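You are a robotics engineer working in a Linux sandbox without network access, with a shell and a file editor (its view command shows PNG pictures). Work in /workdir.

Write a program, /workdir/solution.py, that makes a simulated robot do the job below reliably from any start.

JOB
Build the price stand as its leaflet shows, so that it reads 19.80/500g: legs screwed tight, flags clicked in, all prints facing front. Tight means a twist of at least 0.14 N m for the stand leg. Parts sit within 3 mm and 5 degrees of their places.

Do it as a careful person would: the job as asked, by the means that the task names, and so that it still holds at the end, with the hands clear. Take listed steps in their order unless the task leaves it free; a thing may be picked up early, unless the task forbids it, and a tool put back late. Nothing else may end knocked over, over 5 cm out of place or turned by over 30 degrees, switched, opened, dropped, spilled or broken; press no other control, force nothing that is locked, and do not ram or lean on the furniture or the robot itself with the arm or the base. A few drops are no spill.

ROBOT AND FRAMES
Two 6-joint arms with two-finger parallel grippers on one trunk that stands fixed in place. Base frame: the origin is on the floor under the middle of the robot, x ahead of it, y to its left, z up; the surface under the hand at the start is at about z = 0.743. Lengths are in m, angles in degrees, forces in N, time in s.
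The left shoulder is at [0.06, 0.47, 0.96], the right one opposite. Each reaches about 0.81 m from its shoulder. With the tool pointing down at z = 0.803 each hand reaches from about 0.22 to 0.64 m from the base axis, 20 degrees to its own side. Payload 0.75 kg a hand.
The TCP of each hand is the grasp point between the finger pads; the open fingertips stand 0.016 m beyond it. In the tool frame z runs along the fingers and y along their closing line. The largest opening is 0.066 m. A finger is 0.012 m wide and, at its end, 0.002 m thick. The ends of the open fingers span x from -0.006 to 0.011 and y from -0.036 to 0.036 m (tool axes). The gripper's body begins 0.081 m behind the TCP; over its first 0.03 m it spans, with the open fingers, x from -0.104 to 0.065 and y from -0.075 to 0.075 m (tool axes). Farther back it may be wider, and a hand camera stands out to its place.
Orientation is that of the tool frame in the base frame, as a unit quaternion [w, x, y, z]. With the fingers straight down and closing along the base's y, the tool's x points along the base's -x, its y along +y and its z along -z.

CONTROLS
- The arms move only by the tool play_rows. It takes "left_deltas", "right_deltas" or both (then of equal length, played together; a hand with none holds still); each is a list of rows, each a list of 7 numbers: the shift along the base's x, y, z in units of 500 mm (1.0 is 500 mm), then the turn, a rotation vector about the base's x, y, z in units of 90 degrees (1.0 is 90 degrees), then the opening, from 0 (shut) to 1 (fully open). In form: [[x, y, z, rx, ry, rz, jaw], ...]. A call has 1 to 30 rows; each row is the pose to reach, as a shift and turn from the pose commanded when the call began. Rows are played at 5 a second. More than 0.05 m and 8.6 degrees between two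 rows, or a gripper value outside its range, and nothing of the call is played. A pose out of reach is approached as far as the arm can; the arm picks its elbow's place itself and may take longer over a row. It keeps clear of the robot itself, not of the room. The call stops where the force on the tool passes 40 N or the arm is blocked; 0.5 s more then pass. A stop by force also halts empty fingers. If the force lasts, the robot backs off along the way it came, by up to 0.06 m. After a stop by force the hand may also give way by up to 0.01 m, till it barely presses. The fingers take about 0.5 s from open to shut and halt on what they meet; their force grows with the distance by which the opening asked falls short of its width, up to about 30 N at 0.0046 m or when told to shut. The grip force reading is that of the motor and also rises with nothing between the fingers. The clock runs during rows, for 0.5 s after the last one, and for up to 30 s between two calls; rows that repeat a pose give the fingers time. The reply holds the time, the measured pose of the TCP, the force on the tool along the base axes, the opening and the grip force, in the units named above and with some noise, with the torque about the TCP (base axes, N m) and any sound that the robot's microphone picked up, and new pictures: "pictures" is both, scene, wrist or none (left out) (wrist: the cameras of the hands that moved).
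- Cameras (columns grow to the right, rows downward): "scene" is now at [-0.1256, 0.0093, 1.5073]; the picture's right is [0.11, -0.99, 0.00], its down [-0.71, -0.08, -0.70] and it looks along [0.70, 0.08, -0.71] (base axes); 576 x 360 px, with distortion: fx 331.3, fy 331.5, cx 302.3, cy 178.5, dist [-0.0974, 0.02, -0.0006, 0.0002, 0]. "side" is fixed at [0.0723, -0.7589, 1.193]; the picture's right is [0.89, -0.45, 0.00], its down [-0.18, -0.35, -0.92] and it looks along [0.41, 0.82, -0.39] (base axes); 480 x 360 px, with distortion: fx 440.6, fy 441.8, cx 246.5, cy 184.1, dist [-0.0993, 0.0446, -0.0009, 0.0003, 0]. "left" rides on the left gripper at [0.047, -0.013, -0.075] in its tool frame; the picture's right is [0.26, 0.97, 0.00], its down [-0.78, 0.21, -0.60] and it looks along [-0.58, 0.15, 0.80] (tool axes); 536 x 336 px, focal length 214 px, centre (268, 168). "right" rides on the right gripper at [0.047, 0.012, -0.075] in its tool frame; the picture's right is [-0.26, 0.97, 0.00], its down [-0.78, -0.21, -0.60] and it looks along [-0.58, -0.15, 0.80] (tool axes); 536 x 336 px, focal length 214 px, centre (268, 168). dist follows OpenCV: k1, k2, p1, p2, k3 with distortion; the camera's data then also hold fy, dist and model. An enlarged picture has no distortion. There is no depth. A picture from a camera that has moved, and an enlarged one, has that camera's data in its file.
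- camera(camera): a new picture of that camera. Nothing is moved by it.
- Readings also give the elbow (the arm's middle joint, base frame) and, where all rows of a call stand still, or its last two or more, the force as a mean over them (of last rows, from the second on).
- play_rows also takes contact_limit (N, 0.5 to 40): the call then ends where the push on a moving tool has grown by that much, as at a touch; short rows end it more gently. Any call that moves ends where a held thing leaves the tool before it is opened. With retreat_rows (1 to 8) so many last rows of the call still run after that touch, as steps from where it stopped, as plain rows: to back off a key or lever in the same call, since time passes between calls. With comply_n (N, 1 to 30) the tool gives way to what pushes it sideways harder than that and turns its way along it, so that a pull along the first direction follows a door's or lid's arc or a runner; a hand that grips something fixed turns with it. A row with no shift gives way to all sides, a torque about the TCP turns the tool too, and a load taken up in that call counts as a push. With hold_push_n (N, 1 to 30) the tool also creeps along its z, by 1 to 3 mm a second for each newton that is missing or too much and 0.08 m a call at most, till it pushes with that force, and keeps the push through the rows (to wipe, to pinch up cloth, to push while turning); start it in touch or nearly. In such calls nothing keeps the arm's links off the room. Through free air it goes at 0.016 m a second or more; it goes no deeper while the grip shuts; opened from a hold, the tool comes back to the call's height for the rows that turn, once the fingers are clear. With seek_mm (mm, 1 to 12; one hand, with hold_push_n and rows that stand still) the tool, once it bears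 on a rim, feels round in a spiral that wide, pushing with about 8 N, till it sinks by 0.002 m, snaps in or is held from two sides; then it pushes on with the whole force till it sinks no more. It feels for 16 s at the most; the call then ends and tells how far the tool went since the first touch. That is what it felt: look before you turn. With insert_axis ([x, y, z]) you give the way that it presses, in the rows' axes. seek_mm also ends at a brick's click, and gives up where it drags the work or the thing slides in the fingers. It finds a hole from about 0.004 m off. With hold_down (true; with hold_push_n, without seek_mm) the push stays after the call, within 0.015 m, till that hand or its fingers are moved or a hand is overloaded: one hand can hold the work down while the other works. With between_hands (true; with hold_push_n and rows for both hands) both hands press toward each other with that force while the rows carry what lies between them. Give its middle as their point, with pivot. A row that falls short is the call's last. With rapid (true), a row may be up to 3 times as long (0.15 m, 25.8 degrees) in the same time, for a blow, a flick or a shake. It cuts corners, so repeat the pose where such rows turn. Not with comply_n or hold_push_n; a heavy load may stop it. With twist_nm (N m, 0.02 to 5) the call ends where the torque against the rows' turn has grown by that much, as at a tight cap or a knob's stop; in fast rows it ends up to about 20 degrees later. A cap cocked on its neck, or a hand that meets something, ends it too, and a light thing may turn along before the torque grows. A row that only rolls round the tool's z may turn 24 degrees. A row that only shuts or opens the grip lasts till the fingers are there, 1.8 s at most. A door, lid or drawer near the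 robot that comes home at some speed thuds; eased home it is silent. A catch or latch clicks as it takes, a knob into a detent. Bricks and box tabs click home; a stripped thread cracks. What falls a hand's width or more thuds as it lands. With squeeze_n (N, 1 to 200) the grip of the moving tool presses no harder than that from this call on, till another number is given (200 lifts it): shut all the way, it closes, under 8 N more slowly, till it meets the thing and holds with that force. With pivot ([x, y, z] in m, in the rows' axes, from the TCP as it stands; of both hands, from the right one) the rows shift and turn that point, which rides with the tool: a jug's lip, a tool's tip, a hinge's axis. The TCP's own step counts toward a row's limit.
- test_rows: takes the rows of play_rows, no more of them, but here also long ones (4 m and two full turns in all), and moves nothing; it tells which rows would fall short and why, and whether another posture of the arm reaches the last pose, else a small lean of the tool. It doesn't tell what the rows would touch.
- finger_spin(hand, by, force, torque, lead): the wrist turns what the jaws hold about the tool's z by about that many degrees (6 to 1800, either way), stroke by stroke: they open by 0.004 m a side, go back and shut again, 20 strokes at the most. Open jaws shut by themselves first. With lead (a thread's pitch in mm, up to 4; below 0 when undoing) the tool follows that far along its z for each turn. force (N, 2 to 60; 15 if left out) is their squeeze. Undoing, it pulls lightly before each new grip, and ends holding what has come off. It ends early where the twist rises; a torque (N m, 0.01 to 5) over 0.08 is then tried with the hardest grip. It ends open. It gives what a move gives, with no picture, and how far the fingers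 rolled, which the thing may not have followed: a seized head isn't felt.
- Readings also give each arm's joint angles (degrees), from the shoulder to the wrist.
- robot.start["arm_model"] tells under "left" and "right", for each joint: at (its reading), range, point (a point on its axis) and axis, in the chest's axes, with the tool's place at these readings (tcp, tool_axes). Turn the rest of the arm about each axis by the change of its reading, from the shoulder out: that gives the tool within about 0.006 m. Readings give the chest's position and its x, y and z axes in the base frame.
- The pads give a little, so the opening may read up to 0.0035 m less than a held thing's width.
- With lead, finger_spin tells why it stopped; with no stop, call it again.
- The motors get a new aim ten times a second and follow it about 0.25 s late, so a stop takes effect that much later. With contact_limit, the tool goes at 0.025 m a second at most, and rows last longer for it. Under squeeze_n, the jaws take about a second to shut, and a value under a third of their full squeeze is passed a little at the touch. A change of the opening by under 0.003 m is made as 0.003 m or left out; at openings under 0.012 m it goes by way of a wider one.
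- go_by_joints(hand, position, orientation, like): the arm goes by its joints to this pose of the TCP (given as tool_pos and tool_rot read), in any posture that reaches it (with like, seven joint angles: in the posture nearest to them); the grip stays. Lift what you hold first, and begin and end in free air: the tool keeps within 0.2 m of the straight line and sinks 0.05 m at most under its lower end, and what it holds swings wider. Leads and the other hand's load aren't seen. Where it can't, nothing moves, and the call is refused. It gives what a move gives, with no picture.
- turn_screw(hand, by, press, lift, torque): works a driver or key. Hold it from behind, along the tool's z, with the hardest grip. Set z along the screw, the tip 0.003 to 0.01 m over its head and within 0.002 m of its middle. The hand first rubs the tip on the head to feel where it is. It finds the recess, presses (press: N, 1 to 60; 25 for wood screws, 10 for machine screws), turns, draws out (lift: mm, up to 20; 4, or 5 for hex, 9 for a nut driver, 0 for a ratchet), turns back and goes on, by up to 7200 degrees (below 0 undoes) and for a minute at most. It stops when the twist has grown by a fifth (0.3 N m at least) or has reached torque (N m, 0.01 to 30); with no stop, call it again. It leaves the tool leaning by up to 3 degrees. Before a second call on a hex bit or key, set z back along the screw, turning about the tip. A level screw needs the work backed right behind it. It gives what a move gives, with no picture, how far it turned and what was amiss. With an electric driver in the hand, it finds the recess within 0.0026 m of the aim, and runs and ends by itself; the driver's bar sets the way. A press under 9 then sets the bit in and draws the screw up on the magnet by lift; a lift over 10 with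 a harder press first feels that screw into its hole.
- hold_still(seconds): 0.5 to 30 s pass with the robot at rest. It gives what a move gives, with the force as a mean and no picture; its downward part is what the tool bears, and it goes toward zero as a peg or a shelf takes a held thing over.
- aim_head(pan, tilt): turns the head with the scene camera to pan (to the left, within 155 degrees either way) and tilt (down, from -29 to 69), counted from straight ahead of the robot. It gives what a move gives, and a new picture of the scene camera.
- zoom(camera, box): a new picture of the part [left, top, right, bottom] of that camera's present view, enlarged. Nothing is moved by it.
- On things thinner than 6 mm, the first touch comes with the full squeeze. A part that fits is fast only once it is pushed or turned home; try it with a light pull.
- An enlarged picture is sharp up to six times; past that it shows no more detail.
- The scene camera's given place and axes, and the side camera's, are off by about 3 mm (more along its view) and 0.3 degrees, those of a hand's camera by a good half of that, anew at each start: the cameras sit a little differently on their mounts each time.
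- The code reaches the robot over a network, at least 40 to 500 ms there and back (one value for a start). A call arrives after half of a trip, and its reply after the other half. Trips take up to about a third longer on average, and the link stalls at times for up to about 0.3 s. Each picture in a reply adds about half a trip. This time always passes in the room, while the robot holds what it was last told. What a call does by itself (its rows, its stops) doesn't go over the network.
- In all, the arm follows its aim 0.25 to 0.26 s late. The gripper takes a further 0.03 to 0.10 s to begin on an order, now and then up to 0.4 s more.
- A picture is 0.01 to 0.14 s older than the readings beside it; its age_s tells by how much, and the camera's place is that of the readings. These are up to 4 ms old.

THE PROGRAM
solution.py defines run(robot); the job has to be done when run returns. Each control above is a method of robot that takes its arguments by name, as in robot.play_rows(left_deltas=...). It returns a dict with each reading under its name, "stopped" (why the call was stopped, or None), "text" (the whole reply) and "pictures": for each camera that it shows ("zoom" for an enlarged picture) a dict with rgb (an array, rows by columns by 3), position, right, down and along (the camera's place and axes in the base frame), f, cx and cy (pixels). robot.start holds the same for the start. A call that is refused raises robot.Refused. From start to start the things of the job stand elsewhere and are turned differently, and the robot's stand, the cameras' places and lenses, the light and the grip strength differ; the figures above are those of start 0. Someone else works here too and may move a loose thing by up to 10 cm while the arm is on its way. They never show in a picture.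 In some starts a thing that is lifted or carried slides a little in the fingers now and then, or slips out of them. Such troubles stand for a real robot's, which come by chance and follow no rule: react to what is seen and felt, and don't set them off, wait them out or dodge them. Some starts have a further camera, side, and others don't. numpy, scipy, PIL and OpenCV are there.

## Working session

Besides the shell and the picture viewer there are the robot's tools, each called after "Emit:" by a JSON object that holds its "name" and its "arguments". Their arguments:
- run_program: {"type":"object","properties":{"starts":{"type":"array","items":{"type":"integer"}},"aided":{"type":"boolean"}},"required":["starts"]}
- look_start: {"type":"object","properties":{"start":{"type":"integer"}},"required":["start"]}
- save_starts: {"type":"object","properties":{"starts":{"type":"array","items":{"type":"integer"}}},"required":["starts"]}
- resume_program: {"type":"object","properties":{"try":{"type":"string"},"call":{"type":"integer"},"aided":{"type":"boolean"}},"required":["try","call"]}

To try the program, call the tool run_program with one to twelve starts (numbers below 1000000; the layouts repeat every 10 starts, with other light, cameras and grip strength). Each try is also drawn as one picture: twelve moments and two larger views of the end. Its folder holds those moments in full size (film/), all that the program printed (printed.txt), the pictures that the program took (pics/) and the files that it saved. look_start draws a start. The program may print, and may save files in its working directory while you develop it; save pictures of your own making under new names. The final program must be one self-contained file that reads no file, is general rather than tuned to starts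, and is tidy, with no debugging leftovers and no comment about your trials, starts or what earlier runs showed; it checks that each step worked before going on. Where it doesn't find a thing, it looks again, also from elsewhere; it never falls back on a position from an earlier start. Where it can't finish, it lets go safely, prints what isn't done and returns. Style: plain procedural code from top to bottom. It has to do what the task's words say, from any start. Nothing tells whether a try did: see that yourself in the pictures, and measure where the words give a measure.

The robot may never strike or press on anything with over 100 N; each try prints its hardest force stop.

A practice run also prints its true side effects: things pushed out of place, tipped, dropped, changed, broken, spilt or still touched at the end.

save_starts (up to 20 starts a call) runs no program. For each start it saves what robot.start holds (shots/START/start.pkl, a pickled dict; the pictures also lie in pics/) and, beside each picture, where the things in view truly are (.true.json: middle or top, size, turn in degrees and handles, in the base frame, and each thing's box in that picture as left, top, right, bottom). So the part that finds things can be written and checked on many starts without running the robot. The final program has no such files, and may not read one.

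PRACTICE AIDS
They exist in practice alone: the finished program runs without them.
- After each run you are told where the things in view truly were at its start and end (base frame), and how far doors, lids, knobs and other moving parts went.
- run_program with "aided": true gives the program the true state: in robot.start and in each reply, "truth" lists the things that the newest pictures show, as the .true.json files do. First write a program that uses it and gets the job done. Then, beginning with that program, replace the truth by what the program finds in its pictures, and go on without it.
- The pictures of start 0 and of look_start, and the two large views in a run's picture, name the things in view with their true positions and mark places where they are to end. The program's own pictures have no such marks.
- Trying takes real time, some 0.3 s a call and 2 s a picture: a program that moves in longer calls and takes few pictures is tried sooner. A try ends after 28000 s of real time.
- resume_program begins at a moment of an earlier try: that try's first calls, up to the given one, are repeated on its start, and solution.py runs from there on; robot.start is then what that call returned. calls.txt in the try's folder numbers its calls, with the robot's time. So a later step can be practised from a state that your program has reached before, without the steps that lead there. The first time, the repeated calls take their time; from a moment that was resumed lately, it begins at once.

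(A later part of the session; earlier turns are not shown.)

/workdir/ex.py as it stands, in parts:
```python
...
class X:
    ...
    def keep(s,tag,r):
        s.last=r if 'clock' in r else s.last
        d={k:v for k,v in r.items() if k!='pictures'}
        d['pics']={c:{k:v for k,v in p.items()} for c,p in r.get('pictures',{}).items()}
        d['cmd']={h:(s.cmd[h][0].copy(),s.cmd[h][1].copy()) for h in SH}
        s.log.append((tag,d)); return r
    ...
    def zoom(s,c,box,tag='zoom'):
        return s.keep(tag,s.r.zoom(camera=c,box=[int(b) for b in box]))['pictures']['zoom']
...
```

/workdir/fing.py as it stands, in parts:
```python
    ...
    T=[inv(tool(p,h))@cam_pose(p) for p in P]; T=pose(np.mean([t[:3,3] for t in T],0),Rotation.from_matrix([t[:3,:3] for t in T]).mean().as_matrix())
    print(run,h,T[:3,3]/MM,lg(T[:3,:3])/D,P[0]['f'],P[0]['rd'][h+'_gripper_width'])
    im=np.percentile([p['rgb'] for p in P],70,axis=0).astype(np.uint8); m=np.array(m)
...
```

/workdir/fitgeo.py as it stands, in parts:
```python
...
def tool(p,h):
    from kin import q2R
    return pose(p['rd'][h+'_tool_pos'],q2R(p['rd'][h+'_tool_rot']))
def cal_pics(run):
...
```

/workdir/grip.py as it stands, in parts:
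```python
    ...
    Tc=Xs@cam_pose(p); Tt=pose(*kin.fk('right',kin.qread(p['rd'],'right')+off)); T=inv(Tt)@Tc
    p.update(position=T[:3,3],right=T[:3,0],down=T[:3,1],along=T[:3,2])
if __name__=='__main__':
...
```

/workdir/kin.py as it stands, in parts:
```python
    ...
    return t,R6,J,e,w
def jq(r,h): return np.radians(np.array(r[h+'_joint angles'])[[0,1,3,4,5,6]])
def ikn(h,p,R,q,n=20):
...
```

```bash
cd /workdir
mkdir -p src && cat > src/p1.py <<'E'
"""Builds the price stand of the leaflet so that it reads 19.80/500g.

Lengths are in mm. Poses are 4 x 4 matrices in the frame of the work board: its origin is the
middle of the board's top, x points away from the robot, y to the left and z up.
"""
import cv2
import numpy as np
from scipy.spatial.transform import Rotation

DEG = np.pi / 180
EX, EY, EZ = np.eye(3)
HANDS = ("left", "right")
OTHER = {"left": "right", "right": "left"}
SIDE = {"left": 1, "right": -1}
rng = np.random.default_rng(0)


# ---------------------------------------------------------------------------- poses

def unit(v):
    return v / np.maximum(np.linalg.norm(v, axis=-1, keepdims=True), 1e-12)


def rot(v):
    v = np.array(v, float)
    return Rotation.from_rotvec(v.reshape(-1, 3)).as_matrix().reshape(v.shape[:-1] + (3, 3))


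def rotvec(R):
    return Rotation.from_matrix(R.reshape(-1, 3, 3)).as_rotvec().reshape(R.shape[:-2] + (3,))


def pose(p=(0, 0, 0), R=np.eye(3)):
    p = np.asarray(p, float)
    T = np.zeros(np.broadcast_shapes(p.shape[:-1], R.shape[:-2]) + (4, 4))
    T[..., :3, :3], T[..., :3, 3], T[..., 3, 3] = R, p, 1
    return T


def turn(axis, angle):
    return pose(R=rot(np.multiply.outer(angle, axis)))


def up(height):
    return pose(np.multiply.outer(height, EZ))


def inv(T):
    R = np.swapaxes(T[..., :3, :3], -1, -2)
    return pose(-(R @ T[..., :3, 3:])[..., 0], R)


def apply(T, points):
    points = np.asarray(points, float)
    shift = T[..., :3, 3] if points.ndim == 1 else T[..., None, :3, 3]
    return points @ np.swapaxes(T[..., :3, :3], -1, -2) + shift


def twist(d, centre=np.zeros(3)):
    """The motion that turns by d[3:] about the centre and shifts by d[:3]."""
    d = np.asarray(d, float)
    return pose(centre + d[..., :3], rot(d[..., 3:])) @ pose(-centre)


def between(A, B, centre):
    """The shift of the centre and the turn that take pose A to pose B."""
    M = B @ inv(A)
    return np.concatenate([apply(M, centre) - centre, rotvec(M[..., :3, :3])], -1)


def adjoint(T):
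    R = T[:3, :3]
    return np.block([[R, np.cross(T[:3, 3], R.T).T], [np.zeros((3, 3)), R]])


def angle(R):
    return np.arccos(np.clip((np.trace(R[..., :3, :3], axis1=-2, axis2=-1) - 1) / 2, -1, 1))


# ---------------------------------------------------------------------------- shapes
# An edge sample is a row of point, tangent and the normals of the two faces that meet there.
# A box is (x0, x1, y0, y1, z0, z1). A lathe is (x, y, [(radius, z), ...]) from the bottom up.

def line(a, b, n1, n2):
    a, b = np.array(a, float), np.array(b, float)
    length = np.linalg.norm(b - a)
    count = max(1, round(length - 1.5))
    part = (0.75 + (np.arange(count) + 0.5) / count * (length - 1.5)) / length
    return np.c_[a + part[:, None] * (b - a), np.tile(np.r_[unit(b - a), n1, n2], (count, 1))]


def arc(centre, radius, start, end, n1, n2):
    """Each normal is given by its outward and its upward part."""
    count = max(2, int(radius * (end - start)))
    a = start + (np.arange(count) + 0.5) / count * (end - start)
    out = np.c_[np.cos(a), np.sin(a), 0 * a]
    return np.c_[centre + radius * out, np.cross(EZ, out),
                 n1[0] * out + n1[1] * EZ, n2[0] * out + n2[1] * EZ]


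def rim(x0, x1, y0, y1, z, radius=0, face=1, hole=False):
    r, top = radius, face * EZ
    edges = [line((x, y0 + r, z), (x, y1 - r, z), top, top if hole else s * EX)
             for x, s in ((x0, -1), (x1, 1))]
    edges += [line((x0 + r, y, z), (x1 - r, y, z), top, top if hole else s * EY)
              for y, s in ((y0, -1), (y1, 1))]
    corners = ((x1 - r, y1 - r), (x0 + r, y1 - r), (x0 + r, y0 + r), (x1 - r, y0 + r))
    if radius > 2:
        edges += [arc(c + (z,), r, k * np.pi / 2, (k + 1) * np.pi / 2, (0, face), (1, 0))
                  for k, c in enumerate(corners)]
    return np.vstack(edges)


def block(x0, x1, y0, y1, z0, z1, radius=0):
    edges = [rim(x0, x1, y0, y1, z1, radius), rim(x0, x1, y0, y1, z0, radius, -1)]
    if radius == 0:
        edges += [line((x, y, z0), (x, y, z1), s * EX, t * EY)
                  for x, s in ((x0, -1), (x1, 1)) for y, t in ((y0, -1), (y1, 1))]
    return np.vstack(edges)


def plate(outline, half):
    """The edges of both faces of an upright plate with this outline in y and z."""
    edges = []
    for a, b in zip(outline, np.roll(outline, -1, 0)):
        out = unit(np.array([0, b[1] - a[1], a[0] - b[0]]))
        edges += [line((s * half, *a), (s * half, *b), s * EX, out) for s in (-1, 1)]
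    return np.vstack(edges)


def make_shape(edges, boxes, lathes=(), colour=None):
    """Boxes hold the whole part, for collisions; cores lie inside it and hide its own edges."""
    edges, boxes = list(edges), [np.array(b, float) for b in boxes]
    cores = [b + np.tile([0.8, -0.8], 3) for b in boxes]
    for x, y, profile in lathes:
        profile = np.array(profile, float)
        steps = np.diff(np.r_[[(0, profile[0, 1])], profile, [(0, profile[-1, 1])]], axis=0)
        normals = unit(steps[:, ::-1] * (1, -1))
        for (r, z), n1, n2 in zip(profile, normals, normals[1:]):
            bend = n1[0] * n2[1] - n1[1] * n2[0]
            if bend < 0:
                n1 = n2 = (1, 0)
            if abs(bend) > 0.3:
                edges.append(arc((x, y, z), r, 0, 2 * np.pi, n1, n2))
        for (r0, z0), (r1, z1) in zip(profile, profile[1:]):
            if z1 > z0:
                r, c = max(r0, r1), 0.7 * min(r0, r1)
                boxes.append(np.array([x - r, x + r, y - r, y + r, z0, z1]))
                cores.append(np.array([x - c, x + c, y - c, y + c, z0, z1 - 0.5]))
    boxes = np.array(boxes)
    low, high = boxes[:, ::2].min(0), boxes[:, 1::2].max(0)
    corners = np.array([(x, y, z) for x in (low[0], high[0]) for y in (low[1], high[1])
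                        for z in (low[2], high[2])])
    return dict(edges=np.vstack(edges), boxes=boxes, cores=np.array(cores), lathes=lathes,
                colour=colour, corners=corners, centre=(low + high) / 2,
                radius=np.linalg.norm(high - low) / 2)


def limbs(lathes, eye):
    """The outlines of turned parts as they are seen from the eye."""
    edges = [np.zeros((0, 12))]
    for x, y, profile in lathes:
        bearing, distance = np.arctan2(eye[1] - y, eye[0] - x), np.hypot(eye[0] - x, eye[1] - y)
        for (r0, z0), (r1, z1) in zip(profile, profile[1:]):
            if r0 == r1 and distance > 2 * r0:
                for a in bearing + np.array([-1, 1]) * np.arccos(r0 / distance):
                    out = np.array([np.cos(a), np.sin(a), 0])
                    foot = (x, y, 0) + r0 * out
                    edges.append(line(foot + z0 * EZ, foot + z1 * EZ, unit(eye - foot), out))
    return np.vstack(edges)


MAT_TOP, TABLE_TOP = -8.0, -11.0
FOOT_TOP, STUD_TOP, STUD_Y = 12.0, 24.0, 80.0
LEG_SHOULDER, LEG_TOP = 50.0, 63.0
RAIL_TOP, POCKET_DEPTH, SLOT_DEPTH, PIN_LENGTH = 34.0, 20.0, 20.0, 12.0
POCKET_X, SLOT_X, HOLE_Y = -9.55, 10.35, 136.0
POCKETS = {"yuan": (102, 30), "one": (68, 30), "nine": (34, 30), "point": (7, 16),
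           "eight": (-20, 30), "zero": (-54, 30), "weight": (-95, 44)}
RACK_SLOTS = [(x, y) for x in range(-116, 117, 58) for y in (-225, 225)]


def board_shape():
    fixtures = [((-135, 136, y - 29, y + 29, 0, 11.8), 2) for y in (-225.4, 225.4)]
    fixtures += [((-140, -110, y - 15, y + 15, 0, 16), 4) for y in (-60, 60)]
    fixtures += [((129.5, 150.5, -105, 105, 0, 17.8), 3)]
    edges = [rim(-160, 160, -260, 260, 0, 12), rim(-170, 230, -290, 290, MAT_TOP, 16)]
    edges += [block(*box, radius) for box, radius in fixtures]
    edges += [rim(x - 6, x + 6, y - 16, y + 16, 11.8, hole=True) for x, y in RACK_SLOTS]
    slabs = [(-160, 160, -260, 260, -40, 0), (-170, 230, -290, 290, -40, MAT_TOP)]
    return make_shape(edges, slabs + [box for box, _ in fixtures])


def foot_shape():
    stud = [(4, FOOT_TOP), (4, STUD_TOP - 1), (3, STUD_TOP)]
    return make_shape([block(-42.5, 42.5, -110, 110, 0, 11.4, 15)],
                      [(-42.5, 42.5, -100, 100, 0, FOOT_TOP), (-33, 33, -110, 110, 0, FOOT_TOP)],
                      [(0, y, stud) for y in (-STUD_Y, STUD_Y)], "dark")


def leg_shape():
    profile = [(14, 0), (14, 16), (9, 20), (9, LEG_SHOULDER), (5, LEG_SHOULDER),
               (5, LEG_TOP - 2), (3.5, LEG_TOP)]
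    return make_shape([], [], [(0, 0, profile)])


def rail_shape():
    box = (-19, 19, -150, 150, 0, RAIL_TOP)
    edges = [block(*box, 2), rim(SLOT_X - 2.75, SLOT_X + 2.75, -95.7, 95.7, RAIL_TOP, hole=True)]
    edges += [rim(POCKET_X - 5.35, POCKET_X + 5.35, y - w / 2 - 0.4, y + w / 2 + 0.4, RAIL_TOP,
                  hole=True) for y, w in POCKETS.values()]
    edges += [arc((0, y, RAIL_TOP), 4.76, 0, 2 * np.pi, (0, 1), (0, 1)) for y in (-HOLE_Y, HOLE_Y)]
    return make_shape(edges, [box], colour="dark")


def box_shape(box, colour):
    return make_shape([block(*box)], [box], colour=colour)


def flag_shape(radii, colour):
    a = np.arange(len(radii)) * 2 * np.pi / len(radii)
    outline = np.c_[np.cos(a), np.sin(a)] * np.array(radii)[:, None] + (0, 112)
    r = max(radii)
    head = [(-2.5, 2.5, -r * w, r * w, 112 - r * h, 112 + r * h)
            for w, h in ((1, 0.45), (0.8, 0.8), (0.45, 1))]
    stem = [(3.5, -PIN_LENGTH), (4.5, 1.5 - PIN_LENGTH), (4.5, 0), (7, 0), (7, 42), (3, 46),
            (3, 112 - r)]
    shape = make_shape([plate(outline, 2.5)], head, [(0, 0, stem)], colour)
    shape["cores"][:3] = (-1.7, 1.7, -15, 15, 97, 127)
    return shape


SHAPES = {
    "board": board_shape(), "foot": foot_shape(), "leg": leg_shape(), "rail": rail_shape(),
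    "card": box_shape((-2.5, 2.5, -95, 95, 0, 125), "red"),
    "star": flag_shape([31, 23] * 12, "orange"), "round": flag_shape([28] * 40, "green"),
    **{f"tile{w}": box_shape((-5, 5, -w / 2, w / 2, -28, 28), "yellow") for w in (16, 30, 44)},
}
# The table, and room kept free for whatever stands behind and beside the mat.
SURROUNDINGS = np.array([(-215, 600, -900, 900, -80, TABLE_TOP), (250, 600, -900, 900, -40, 330),
                         (-150, 600, -900, -345, -40, 90), (-150, 600, 345, 900, -40, 60)], float)


# ---------------------------------------------------------------------------- the arms

CHAIN = (((0, 0, 0), EZ), ((0, 0, 0), EY), ((59.55, 0, 300), EY), ((0, 0, 300), EZ),
         ((0, 0, 0), EY), ((0, 0, 0), EZ))
HAND_LENGTH, FULL_OPENING = 199.7, 66.0
FINGERTIP = np.array([2.25, 0, 16])
JOINT_RANGE = np.radians([(-170, 170), (-100, 66), (14, 170), (-150, 150), (10, 121), (-170, 170)])


def shoulder(hand):
    return np.array([60, 470 * SIDE[hand], 960.0])


def joint_signs(hand):
    return np.array([-SIDE[hand], 1, 1, -SIDE[hand], 1, -SIDE[hand]])


def links(hand, q):
    """The frames of the six links and of the tool, in the robot's base frame."""
    q = q * joint_signs(hand)
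    frames = [pose(shoulder(hand))]
    for j, (shift, axis) in enumerate(CHAIN):
        frames.append(frames[-1] @ pose(shift, rot(np.multiply.outer(q[..., j], axis))))
    return frames[1:] + [frames[-1] @ up(HAND_LENGTH)]


def jacobian(hand, frames):
    axes = np.array([T[:3, :3] @ axis for T, (_, axis) in zip(frames, CHAIN)])
    axes *= joint_signs(hand)[:, None]
    return np.c_[np.cross([T[:3, 3] for T in frames[:6]], axes), axes].T


def joints_for(hand, T):
    """The joint angles for tool poses in the base frame; nan where the wrist is out of reach."""
    wrist = T[..., :3, 3] - HAND_LENGTH * T[..., :3, 2] - shoulder(hand)
    out, height = np.hypot(wrist[..., 0], wrist[..., 1]), wrist[..., 2]
    upper, crank = np.hypot(59.55, 300), np.arctan2(59.55, 300)
    cosine = (out ** 2 + height ** 2 - upper ** 2 - 300 ** 2) / (600 * upper)
    bend = np.arccos(np.clip(cosine, -1, 1))
    waist = np.arctan2(wrist[..., 1], wrist[..., 0])
    lift = np.arctan2(out, height) - np.arctan2(300 * np.sin(bend), upper + 300 * np.cos(bend))
    M = inv(turn(EZ, waist) @ turn(EY, lift + bend)) @ T
    q = np.stack([waist, lift - crank, bend + crank, np.arctan2(M[..., 1, 2], M[..., 0, 2]),
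                  np.arccos(np.clip(M[..., 2, 2], -1, 1)),
                  np.arctan2(M[..., 2, 1], -M[..., 2, 0])], -1)
    return np.where(np.abs(cosine)[..., None] < 1, q * joint_signs(hand), np.nan)


def joint_room(q):
    """How far the joints stay inside their working range; negative if they do not."""
    room = np.minimum(q - JOINT_RANGE[:, 0], JOINT_RANGE[:, 1] - q).min(-1)
    return np.nan_to_num(room, nan=-1)


def joint_torques(hand, frames, forces):
    """The torques (N m) from forces, each given as the last joint before it, point and force."""
    J = jacobian(hand, frames)
    return sum((np.arange(6) <= last) * (np.r_[force, np.cross(point, force)] @ J)
               for last, point, force in forces) / 1000


def weight_torques(hand, frames):
    top, elbow, wrist = (T[:3, 3] for T in frames[1:4])
    return joint_torques(hand, frames, [(1, (top + elbow) / 2, -7.84 * EZ),
                                        (2, (elbow + wrist) / 2, -7.35 * EZ),
                                        (5, apply(frames[5], (-8, 0, 85)), -7.35 * EZ)])


def finger_balls():
    """Balls (x, y, z, radius) that fill one finger; y counts outward from its grip."""
    levels = (16.3, 0, -31, -47, -75)
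    spans = ((-2.5, -8.3, -19.2, -28, -20), (7, 10.7, 17, 26, 20),
             (0.5, 2, 5.3, 6.3, 7.5), (3, 11, 24, 27, 27))
    balls = []
    for z in (14.9, 11.7, 7.5, 2.5, -4, -11, -19, -28, -38, -50, -64):
        x0, x1, y0, y1 = (np.interp(-z, np.negative(levels), span) for span in spans)
        r = (y1 - y0) / 2
        for x in np.linspace(x0 + r, x1 - r, int((x1 - x0) / (2.2 * r)) + 1):
            balls.append((x, y0 + r, z, r))
    return np.array(balls)


FINGER_BALLS = finger_balls()
PALM_BALLS = np.array([(x, y, -85.5, 15) for x in (-8, 5) for y in np.linspace(-63, 63, 8)]
                      + [(-28, 0, -92, 16), (-15, 0, -115, 32), (-53, 0, -125, 20),
                         (-76, 0, -117, 31), (-100, 0, -117, 31), (0, 0, -150, 37),
                         (0, 0, -195, 42)], float)


def hand_balls(hand, opening):
    finger = FINGER_BALLS + (0, opening / 2, 0, 0)
    camera = [(52, -12 * SIDE[hand], -81, 19), (30, -6 * SIDE[hand], -86, 12)]
    return np.vstack([finger, finger * (1, -1, 1, 1), PALM_BALLS, camera])


def arm_balls(frames, balls):
    """The middles and radii of the balls on the tool and of those along the arm."""
    top, elbow, wrist = (T[..., None, :3, 3] for T in frames[1:4])
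    along = np.linspace(0, 1, 7)[:-1, None]
    middles = [apply(frames[6], balls[:, :3]), elbow + along * (wrist - elbow),
               top + along * (elbow - top)]
    return np.concatenate(middles, -2), np.r_[balls[:, 3], [48] * 6, [55] * 6]
E
cat > src/p2.py <<'E'


# ---------------------------------------------------------------------------- what is known
# One Kalman filter holds all uncertain poses as a tree: the robot's base, the errors of its
# joints and cameras, and each part, which hangs on the board, on another part or on a hand.

NODE_LIMIT = 36
FLEX = np.array([0, 0, -0.08, -0.3, -0.3, -0.3]) * DEG
SLACK = np.array([0.5, 0.5, 0.5, 0.12 * DEG, 0.12 * DEG, 0.12 * DEG])
RESTING = np.array([1, 1, 0.03, 0.03 * DEG, 0.03 * DEG, DEG])
LOOSE = np.array([1, 1, 1, DEG, DEG, DEG])
state = {}
nodes = {}
parts = {}
arms = {}


def add_node(name, parent, T):
    drop_node(name)
    first = min(set(range(0, 6 * NODE_LIMIT, 6)) - {n["at"].start for n in nodes.values()})
    nodes[name] = dict(parent=parent, T=T, at=slice(first, first + 6))


def drop_node(name):
    if name in nodes:
        at = nodes.pop(name)["at"]
        state["cov"][at] = state["cov"][:, at] = 0


def frame(name):
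    """The pose of a node, and how it moves with the errors in the filter."""
    if name == "board":
        return np.eye(4), np.zeros((6, 6 * NODE_LIMIT))
    node = nodes[name]
    T, A = frame(node["parent"])
    if "arm" in node:
        frames = links(node["arm"], arms[node["arm"]]["bent"] + node["T"])
        A[:, node["at"]] = adjoint(T) @ jacobian(node["arm"], frames)
        return T @ frames[6], A
    T = T @ node["T"]
    A[:, node["at"]] = adjoint(T)
    return T, A


def where(name):
    return frame(name)[0]


def shape_of(name):
    return SHAPES[parts[name]["kind"]]


def middle(name):
    return apply(where(name), shape_of(name)["centre"])


def loosen(name, spread, axes=None):
    """Adds doubt about a node, along and about the given axes, or else those of the board."""
    axes = pose(middle(name)) if axes is None else axes
    M, at = adjoint(inv(where(name)) @ axes), nodes[name]["at"]
    state["cov"][at, at] += (M * np.square(spread)) @ M.T


def put_part(name, kind, T, spread, parent="board", axes=None):
    add_node(name, parent, inv(where(parent)) @ T)
    parts.setdefault(name, {}).update(kind=kind, lost=False)
    loosen(name, spread, axes)


def drop_part(name):
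    for child in [n for n in nodes if nodes[n]["parent"] == name]:
        hang(child, "board")
    drop_node(name)
    parts.pop(name, None)


def hang(name, parent):
    """Lets a part move with another node from now on."""
    (T, A), (P, B), at = frame(name), frame(parent), nodes[name]["at"]
    M = np.eye(6 * NODE_LIMIT)
    M[at] = adjoint(inv(T)) @ (A - B)
    state["cov"] = M @ state["cov"] @ M.T
    nodes[name].update(parent=parent, T=inv(P) @ T)


def relative(name, other, centre):
    (T, A), (C, B) = frame(name), frame(other)
    return T, C, adjoint(pose(-centre)) @ (A - B)


def doubt(name, other, centre):
    A = relative(name, other, centre)[2]
    return A @ state["cov"] @ A.T


def absorb(name, other, centre, seen, info, pull=np.zeros(6)):
    """Takes in a measurement of one node's pose in the frame of another."""
    moved = np.zeros(6 * NODE_LIMIT)
    for _ in range(2):
        T, C, A = relative(name, other, centre)
        spread = state["cov"] @ A.T
        gain = spread @ np.linalg.inv(np.eye(6) + info @ A @ spread)
        step = gain @ (pull + info @ (between(T, C @ seen, centre) + A @ moved)) - moved
        moved += step
        for node in nodes.values():
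            d = step[node["at"]]
            node["T"] = node["T"] + d if "arm" in node else node["T"] @ twist(d)
    cov = state["cov"] - gain @ info @ spread.T
    state["cov"] = (cov + cov.T) / 2


def note_joints(hand, q):
    """Takes new joint readings; what was learnt about the hand's slack fades as it moves."""
    arm, frames = arms[hand], links(hand, q)
    if "q" in arm:
        moved = np.abs(q - arm["q"]).max() / DEG
        keep = np.exp(-moved / 12) * (1 - 0.2 * min(moved / 0.2, 1))
        node, cov = nodes[hand], state["cov"]
        node["T"] = twist(keep * between(np.eye(4), node["T"], np.zeros(3)))
        cov[node["at"]] *= keep
        cov[:, node["at"]] *= keep
        cov[node["at"], node["at"]] += np.diag((1 - keep ** 2) * SLACK ** 2)
        at = nodes[hand + " joints"]["at"]
        cov[at, at] += np.eye(6) * moved * (0.002 * DEG) ** 2
    arm.update(q=q, bent=q + FLEX * weight_torques(hand, frames))


def read_pose(reply, hand):
    R = Rotation.from_quat(np.roll(reply[hand + "_tool_rot"], -1)).as_matrix()
    return pose(1000 * np.array(reply[hand + "_tool_pos"]), R)


def note(reply):
    """Takes in the readings of a reply; tool pose and joint angles together are the finest."""
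    for hand in HANDS:
        q = np.radians(np.delete(reply[hand + "_joint angles"], 2))
        frames, T = links(hand, q), read_pose(reply, hand)
        weights = 0.0006 / np.repeat([0.12, 0.0007], 3)
        J = weights[:, None] * adjoint(pose(-T[:3, 3])) @ jacobian(hand, frames)
        miss = weights * between(frames[6], T, T[:3, 3])
        note_joints(hand, q + np.linalg.solve(J.T @ J + np.eye(6), J.T @ miss))
        arms[hand]["opening"] = 1000 * reply[hand + "_gripper_width"]
    return reply


def camera_pose(picture):
    R = Rotation.from_matrix(np.c_[picture["right"], picture["down"], picture["along"]])
    return pose(1000 * np.array(picture["position"]), R.as_matrix())


def begin(robot):
    """Sets the filter up from the first readings, with the board's place still open."""
    for table in (state, nodes, parts, arms):
        table.clear()
    state.update(robot=robot, cov=np.zeros((6 * NODE_LIMIT,) * 2), lens={}, log=[])
    parts["board"] = dict(kind="board", lost=False)
    add_node("base", "board", np.eye(4))
    for hand in HANDS:
        arms[hand] = dict(jaw=FULL_OPENING, held=None, bias=np.zeros(6), drag=np.zeros(6))
    note(robot.start)
    for hand in HANDS:
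        picture, camera = robot.start["pictures"][hand], hand + " camera"
        arms[hand]["mount"] = inv(read_pose(robot.start, hand)) @ camera_pose(picture)
        state["lens"][camera] = picture
        add_node(hand + " joints", "base", np.zeros(6))
        nodes[hand + " joints"]["arm"] = hand
        at = nodes[hand + " joints"]["at"]
        state["cov"][at, at] = np.diag(np.radians([0.8, 0.5, 0.5, 2, 2, 2.5]) ** 2)
        add_node(hand, hand + " joints", np.eye(4))
        loosen(hand, SLACK, where(hand))
        add_node(camera, hand, arms[hand]["mount"])
        loosen(camera, LOOSE * np.repeat([2.5, 0.25], 3), where(camera))


def note_fixed_camera(name, picture):
    state["lens"][name] = picture
    add_node(name, "base", camera_pose(picture))
    loosen(name, LOOSE * np.array([3.5, 3.5, 6, 0.35, 0.35, 0.35]), where(name))


# ---------------------------------------------------------------------------- solids

def placed_boxes(T, boxes):
    """Boxes as their inverse poses and half sizes."""
    low, high = boxes[:, ::2], boxes[:, 1::2]
    return list(zip(inv(T @ pose((low + high) / 2)), (high - low) / 2))


def solids(without=()):
    return [box for name in parts if name not in without
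            for box in placed_boxes(where(name), shape_of(name)["boxes"])]


def true_links(hand, q):
    base = where("base")
    return [base @ T for T in links(hand, q + joint_error(hand))]


def joint_error(hand):
    return nodes[hand + " joints"]["T"] + arms[hand]["bent"] - arms[hand]["q"]


def robot_balls(hands=HANDS):
    both = [arm_balls(true_links(h, arms[h]["q"]), hand_balls(h, arms[h]["opening"]))
            for h in hands]
    return np.vstack([middles for middles, _ in both]), np.hstack([radii for _, radii in both])


def hidden(points, eye, boxes, balls=None, grow=0.0):
    """Tells for each point whether a box or a ball lies between it and the eye."""
    rays = eye - points
    length = np.linalg.norm(rays, axis=1)
    rays /= length[:, None]
    out = np.zeros(len(points), bool)

    def passes(middles, radii):
        along = rays @ middles.T - (rays * points).sum(1)[:, None]
        reach = np.clip(along, 0, length[:, None])
        square = (middles ** 2).sum(1) - 2 * points @ middles.T + (points ** 2).sum(1)[:, None]
        return square - reach * (2 * along - reach) < radii ** 2

    if boxes:
        poses, halves = np.array([T for T, _ in boxes]), np.array([h for _, h in boxes]) + grow
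        i, j = np.nonzero(passes(inv(poses)[:, :3, 3], np.linalg.norm(halves, axis=1)))
        start = np.einsum("nij,nj->ni", poses[j, :3, :3], points[i]) + poses[j, :3, 3]
        way = np.einsum("nij,nj->ni", poses[j, :3, :3], rays[i]) + 1e-12
        mid, span = -start / way, halves[j] / np.abs(way)
        enter, leave = (mid - span).max(1), (mid + span).min(1)
        out[i[np.maximum(enter, 0.3) < np.minimum(leave, length[i])]] = True
    if balls is not None:
        middles, radii = balls
        away = np.linalg.norm(middles - eye, axis=1) > radii + 15
        out |= passes(middles[away], 1.1 * radii[away] + 1.2).any(1)
    return out


# ---------------------------------------------------------------------------- pictures

def project(view, points):
    """Pixel places and depths of points in a view without distortion."""
    c = apply(inv(view["T"]), points)
    depth = np.maximum(c[..., 2:], 1)
    return view["f"] * c[..., :2] / depth + (view["cx"] - 0.5, view["cy"] - 0.5), depth[..., 0]


def in_frame(view, pixels, border=4):
    size = np.array(view["rgb"].shape[1::-1])
    return ((pixels > border) & (pixels < size - 1 - border)).all(-1)


def lens_pixels(camera, points):
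    """Where points lie in the camera's own whole picture."""
    lens = state["lens"][camera]
    c = apply(inv(where(camera)), points)
    xy = np.clip(c[:, :2] / np.maximum(c[:, 2:], 1), -1.5, 1.5)
    k1, k2 = lens.get("dist", (0, 0))[:2]
    r2 = (xy ** 2).sum(1, keepdims=True)
    return lens["f"] * xy * (1 + k1 * r2 + k2 * r2 ** 2) + (lens["cx"], lens["cy"])


def snap(camera, box):
    """Takes an enlarged picture. A hand's camera also tells where its hand is by now."""
    name = camera.split()[0]
    picture = state["robot"].zoom(camera=name, box=[int(b) for b in box])["pictures"]["zoom"]
    if name in HANDS:
        q = joints_for(name, camera_pose(picture) @ inv(arms[name]["mount"]))
        if np.abs(q - arms[name]["q"]).max() < 2 * DEG:
            note_joints(name, q)
    return make_view(camera, picture)


def make_view(camera, picture):
    view = {key: picture[key] for key in ("rgb", "f", "cx", "cy")}
    tones = cv2.GaussianBlur(np.sqrt(view["rgb"].astype(np.float32) + 4), (0, 0), 0.7)
    view.update(camera=camera, T=where(camera), tones=tones, balls=robot_balls(), fields={})
    return view


def box_round(camera, points, most=6.0, border=6):
    """The part of a camera's picture that holds the points, enlarged at most so many times."""
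    size = np.array(state["lens"][camera]["rgb"].shape[1::-1])
    pixels = np.clip(lens_pixels(camera, points), 0, size)
    low, high = pixels.min(0) - border, pixels.max(0) + border
    half = size / 2 * np.clip(((high - low) / size).max(), 1 / most, 1)
    centre = np.clip((low + high) / 2, half, size - half)
    return np.round(np.r_[centre - half, centre + half])


def sample(image, pixels, border=cv2.BORDER_REPLICATE):
    flat = pixels.reshape(-1, pixels.shape[-2], 2).astype(np.float32)
    values = cv2.remap(image, flat, None, cv2.INTER_LINEAR, borderMode=border)
    return values.reshape(pixels.shape[:-1] + image.shape[2:])


def edge_field(view, blur):
    """How strongly and in which direction each pixel lies on an edge, spread by a blur."""
    if 0 not in view["fields"]:
        smooth = cv2.GaussianBlur(view["tones"], (0, 0), 0.6)
        gx, gy = (cv2.Sobel(smooth, cv2.CV_32F, *d) / 8 for d in ((1, 0), (0, 1)))
        xx, yy, xy = (gx * gx).sum(2), (gy * gy).sum(2), (gx * gy).sum(2)
        view["fields"][0] = np.dstack([xx - yy, 2 * xy]) / (xx + yy + 0.15 ** 2)[..., None]
    if blur not in view["fields"]:
        view["fields"][blur] = cv2.GaussianBlur(view["fields"][0], (0, 0), blur)
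    return view["fields"][blur]


def edge_agreement(view, pixels, tangents, blur):
    field = sample(edge_field(view, blur), pixels, cv2.BORDER_CONSTANT)
    tx, ty = tangents[..., 0], tangents[..., 1]
    return field[..., 0] * (ty * ty - tx * tx) - field[..., 1] * 2 * tx * ty


def seen_edges(view, shape, T, boxes, most=320, balls=True):
    """The edge samples of a shape at pose T that the view shows, in the board's frame."""
    eye = apply(inv(T), view["T"][:3, 3])
    edges = np.vstack([shape["edges"], limbs(shape["lathes"], eye)])
    toward = unit(eye - edges[:, :3])
    facing = np.einsum("nij,nj->ni", edges[:, 6:].reshape(-1, 2, 3), toward)
    edges = edges[(facing.max(1) > 0.08) & (np.abs((toward * edges[:, 3:6]).sum(1)) < 0.95)]
    edges = np.c_[apply(T, edges[:, :3]),
                  (edges[:, 3:].reshape(-1, 3) @ T[:3, :3].T).reshape(-1, 9)]
    pixels, depth = project(view, edges[:, :3])
    keep = in_frame(view, pixels) & (depth > 15)
    edges, pixels = edges[keep], pixels[keep]
    if len(edges) > 1:
        run = np.cumsum(np.minimum(np.linalg.norm(np.diff(pixels, axis=0), axis=1), 6))
        edges = edges[np.unique(run // max(2.5, run[-1] / most / 1.5), return_index=True)[1]]
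    eye = view["T"][:3, 3]
    edges = edges[~hidden(edges[:, :3], eye, placed_boxes(T, shape["cores"]))]
    return edges[~hidden(edges[:, :3], eye, boxes, view["balls"] if balls else None, 0.2)]


def edge_lines(view, edges, centre):
    """Pixels and outward normals of edge samples, and how the pixels move with a twist."""
    points, R = edges[:, :3], view["T"][:3, :3]
    pixels, depth = project(view, points)
    slope = (pixels + 0.5 - (view["cx"], view["cy"])) / view["f"]
    G = (R.T[:2] - slope[:, :, None] * R[:, 2]) * (view["f"] / depth)[:, None, None]
    tangents = unit(np.einsum("nij,nj->ni", G, edges[:, 3:6]))
    normals = tangents[:, ::-1] * (1, -1)
    outward = np.einsum("ni,nij,nj->n", normals, G, edges[:, 6:9] + edges[:, 9:])
    normals *= np.where(outward < 0, -1, 1)[:, None]
    return pixels, normals, np.concatenate([G, np.cross((points - centre)[:, None], G)], 2)


def nearest_edges(view, pixels, normals, spread):
    """How far along each normal the likeliest edge lies, and its strength."""
    steps = np.arange(-int(2 * spread) - 3, int(2 * spread) + 4)
    across = pixels[:, None] + steps[:, None] * normals[:, None]
    along = (normals[:, ::-1] * (1, -1))[:, None]
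    tones = sum(sample(view["tones"], across + k * along) for k in (-1.5, 0, 1.5)) / 3
    slope = np.linalg.norm(tones[:, 2:] - tones[:, :-2], axis=2) / 2
    a, b, c = slope[:, :-2], slope[:, 1:-1], slope[:, 2:]
    steps = steps[2:-2]
    score = ((b >= a) & (b > c) & (b > 0.06)) * np.sqrt(np.minimum(b, 1))
    score = score * np.exp(-0.5 * (steps / spread) ** 2)
    best = (np.arange(len(pixels)), score.argmax(1))
    a, b, c = a[best], b[best], c[best]
    shift = steps[best[1]] + 0.5 * (a - c) / np.minimum(a - 2 * b + c, -1e-6)
    return np.where(score[best] > 0, shift, 9), np.where(score[best] > 0, b, 0)


def search(score, mean, cov, rounds=6, count=500):
    """Narrows a cloud of guesses down to the best; score also gets the cloud's covariance."""
    weights = np.linspace(1, 0.1, 20) ** 2
    for k in range(rounds):
        values, axes = np.linalg.eigh(cov)
        noise = rng.standard_normal((count * (3 if k == 0 else 1), len(mean)))
        guesses = mean + (noise * np.sqrt(np.maximum(values, 0))) @ axes.T
        best = guesses[np.argsort(-score(guesses, cov))[:20]]
        mean, cov = weights @ best / weights.sum(), np.cov(best.T) + 0.1 * cov
    return mean


def pixel_spread(J, cov):
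    return np.sqrt(np.median(np.einsum("nij,jk,nik->n", J, cov, J)))


def fit_edges(views, shape, T, centre, prior, boxes, balls=True):
    """Moves a shape from pose T onto its edges in the views, within a prior about the centre."""
    def edges_at(d):
        found = [(v, seen_edges(v, shape, twist(d, centre) @ T, boxes, balls=balls)) for v in views]
        return [(v, edges) for v, edges in found if len(edges) >= 8]

    def lines_at(d):
        M = twist(d, centre) @ inv(twist(listed, centre))
        return [(v, *edge_lines(v, np.c_[apply(M, e[:, :3]), e[:, 3:]], centre + d[:3]))
                for v, e in shown]

    def score(guesses, cov):
        total = 0
        for view, pixels, normals, J in lines:
            k = slice(None, None, 1 + len(pixels) * len(lines) // 260)
            blur = float(np.clip(2 ** round(np.log2(pixel_spread(J, cov) / 6 + 0.01)), 1, 8))
            moved = pixels[k] + (J[k] @ (guesses - d).T).transpose(2, 0, 1)
            total = total + edge_agreement(view, moved, normals[k, ::-1] * (1, -1), blur).mean(1)
        return total / len(lines) - 0.002 * (guesses @ stiffness * guesses).sum(1)

    d = listed = np.zeros(6)
    stiffness = np.linalg.inv(prior + np.diag((1e-3 * LOOSE) ** 2))
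    shown = edges_at(d)
    if sum(len(edges) for _, edges in shown) < 20:
        return None
    lines = lines_at(d)
    spread = max(pixel_spread(J, prior) for *_, J in lines)
    for share in (1, 0.3):
        if spread * share > 2.5:
            d = listed = search(score, d, prior * share ** 2)
            shown = edges_at(d)
            if not shown:
                return None
            lines = lines_at(d)
    for reach in (3, 2, 1.5, 1.2, 1.2)[0 if spread > 1.5 else 2:]:
        rows, shifts, strengths = [], [], []
        for view, pixels, normals, J in lines_at(d):
            shift, strength = nearest_edges(view, pixels, normals, reach)
            rows.append(np.c_[np.einsum("ni,nij->nj", normals, J), np.ones(len(J))])
            shifts.append(shift)
            strengths.append(strength)
        J, shift, strength = np.vstack(rows), np.hstack(shifts), np.hstack(strengths)
        trust = np.minimum(strength / 0.4, 1) * min(2.0, 120 * len(rows) / len(J))
        step = np.zeros(7)
        for _ in range(3):
            weights = trust / (1 + ((shift - J @ step) / (0.6 * reach)) ** 2)
            H, g = (J.T * weights) @ J, (J.T * weights) @ shift
            H[6, 6] += 1 / 0.35 ** 2
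            info, pull = H[:6, :6] - np.outer(H[6, :6], H[6, :6]) / H[6, 6], g[:6] - H[6, :6] * g[6] / H[6, 6]
            step[:6] = np.linalg.solve(info + stiffness, pull - stiffness @ d)
            step[6] = (g[6] - H[6, :6] @ step[:6]) / H[6, 6]
        d = d + step[:6]
    close = (np.abs(shift - J @ step) < 1.2) & (strength > 0)
    floor = np.diag(np.repeat([0.08, 0.1 / min(shape["radius"], 150)], 3) ** 2)
    soften = np.linalg.inv(np.eye(6) + info @ floor)
    return dict(T=twist(d, centre) @ T, info=soften @ info, pull=soften @ (pull - info @ step[:6]),
                support=close.mean(), count=len(close), surprise=d @ stiffness @ d, shift=d)


def track(view, name):
    """Fits a part to a view. Returns the share of its edges found, or None if it hardly shows."""
    camera, shape, boxes = view["camera"], shape_of(name), solids([name])
    view["T"], T = where(camera), where(name)
    centre = middle(name)
    fit = fit_edges([view], shape, T, centre, doubt(name, camera, centre), boxes)
    if fit is None:
        return None
    if (fit["support"] < 0.75 or fit["surprise"] > 20) and name != "board":
        spread = LOOSE * (2.5, 2.5, 2.5, 3, 3, 3) if held(name) else RESTING * (3, 3, 10, 10, 10, 3)
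        prior = doubt(name, camera, centre) + np.diag(spread ** 2)
        again = fit_edges([view], shape, T, centre, prior, boxes)
        if again and again["support"] > 0.7 and (again["support"] > fit["support"] + 0.15
                                                 or fit["surprise"] > 20):
            loosen(name, spread)
            fit = again
    if fit["support"] > 0.55 and fit["surprise"] < 30:
        absorb(name, camera, centre, inv(view["T"]) @ fit["T"], fit["info"], fit["pull"])
        view["T"] = where(camera)
    return fit


def held(name):
    return nodes[name]["parent"] in HANDS


def track_all(view, first=()):
    """Fits the board and all parts that a view shows, the surest first."""
    fits = {}
    view["balls"] = robot_balls()
    for name in sorted(parts, key=lambda n: (n != "board", n in first, -shape_of(n)["radius"])):
        pixels, depth = project(view, apply(where(name), shape_of(name)["corners"]))
        size = view["rgb"].shape[1::-1]
        shows = depth.max() > 20 and (pixels.max(0) > 0).all() and (pixels.min(0) < size).all()
        if shows and not parts[name]["lost"]:
            fit = track(view, name)
            if fit:
                fits[name] = fit
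    return fits


def finger_shape(opening):
    outline = (((7.26, 4.31, 16.82), (15.53, 21.38, -23.51)),
               ((-2.27, 0.61, 15.77), (-19.16, 5.3, -31)),
               ((6.99, 0.51, 16.36), (-2.49, 0.48, 15.89)))
    edges = [line(*((np.array(ends) + (0, opening / 2, 0)) * (1, s, 1)), -EZ, out * (1, s, 1))
             for s in (-1, 1) for ends, out in zip(outline, (EY, -EY, 2 * EZ))]
    return make_shape(edges, [(0, 2, 0, 2, -100, -98)])


def calibrate_mount(hand):
    """Finds how the hand's camera sits, from the outlines of the open fingers."""
    camera, shape = hand + " camera", finger_shape(arms[hand]["opening"])
    for _ in range(2):
        points = apply(where(hand), shape["edges"][:, :3])
        view = snap(camera, box_round(camera, points))
        T = where(hand)
        fit = fit_edges([view], shape, T, T[:3, 3], doubt(hand, camera, T[:3, 3]), [], False)
        if fit and fit["support"] > 0.6:
            absorb(hand, camera, T[:3, 3], inv(view["T"]) @ fit["T"], fit["info"], fit["pull"])
            return fit
    return None
E
python3 - <<'E'
import pickle
L=pickle.load(open('/workdir/runs/005_start0/log.pkl','rb'))
for t,d in L:
    if t=='calz_right': print({k:(v if k!='pics' else {c:{a:b for a,b in p.items() if a!='rgb'} for c,p in v.items()}) for k,v in d.items() if k!='cmd'}); break
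s=pickle.load(open('/workdir/shots/0/start.pkl','rb'))
print({a:b for a,b in s['pictures']['right'].items() if a!='rgb'})
E
```

```text
{'stopped': None, 'text': '2.00 times; it has an f, cx and cy of its own', '2.00 times; it has an f, cx and cy of its own': '', 'pics': {'zoom': {'position': array([ 0.2867, -0.2789,  1.0817]), 'right': array([0.7914, 0.4808, 0.3774]), 'down': array([ 0.2852, -0.8366,  0.4677]), 'along': array([ 0.5407, -0.2625, -0.7993]), 'f': 429.0, 'cx': 268.0, 'cy': 336.0, 'age_s': 0.029}}}
{'position': array([ 0.3207, -0.1845,  1.1132]), 'right': array([ 0.2485,  0.9685, -0.0116]), 'down': array([ 0.7851, -0.1945,  0.588 ]), 'along': array([ 0.5673, -0.1552, -0.8087]), 'f': 214.5, 'cx': 268.0, 'cy': 168.0, 'age_s': 0.034}
```

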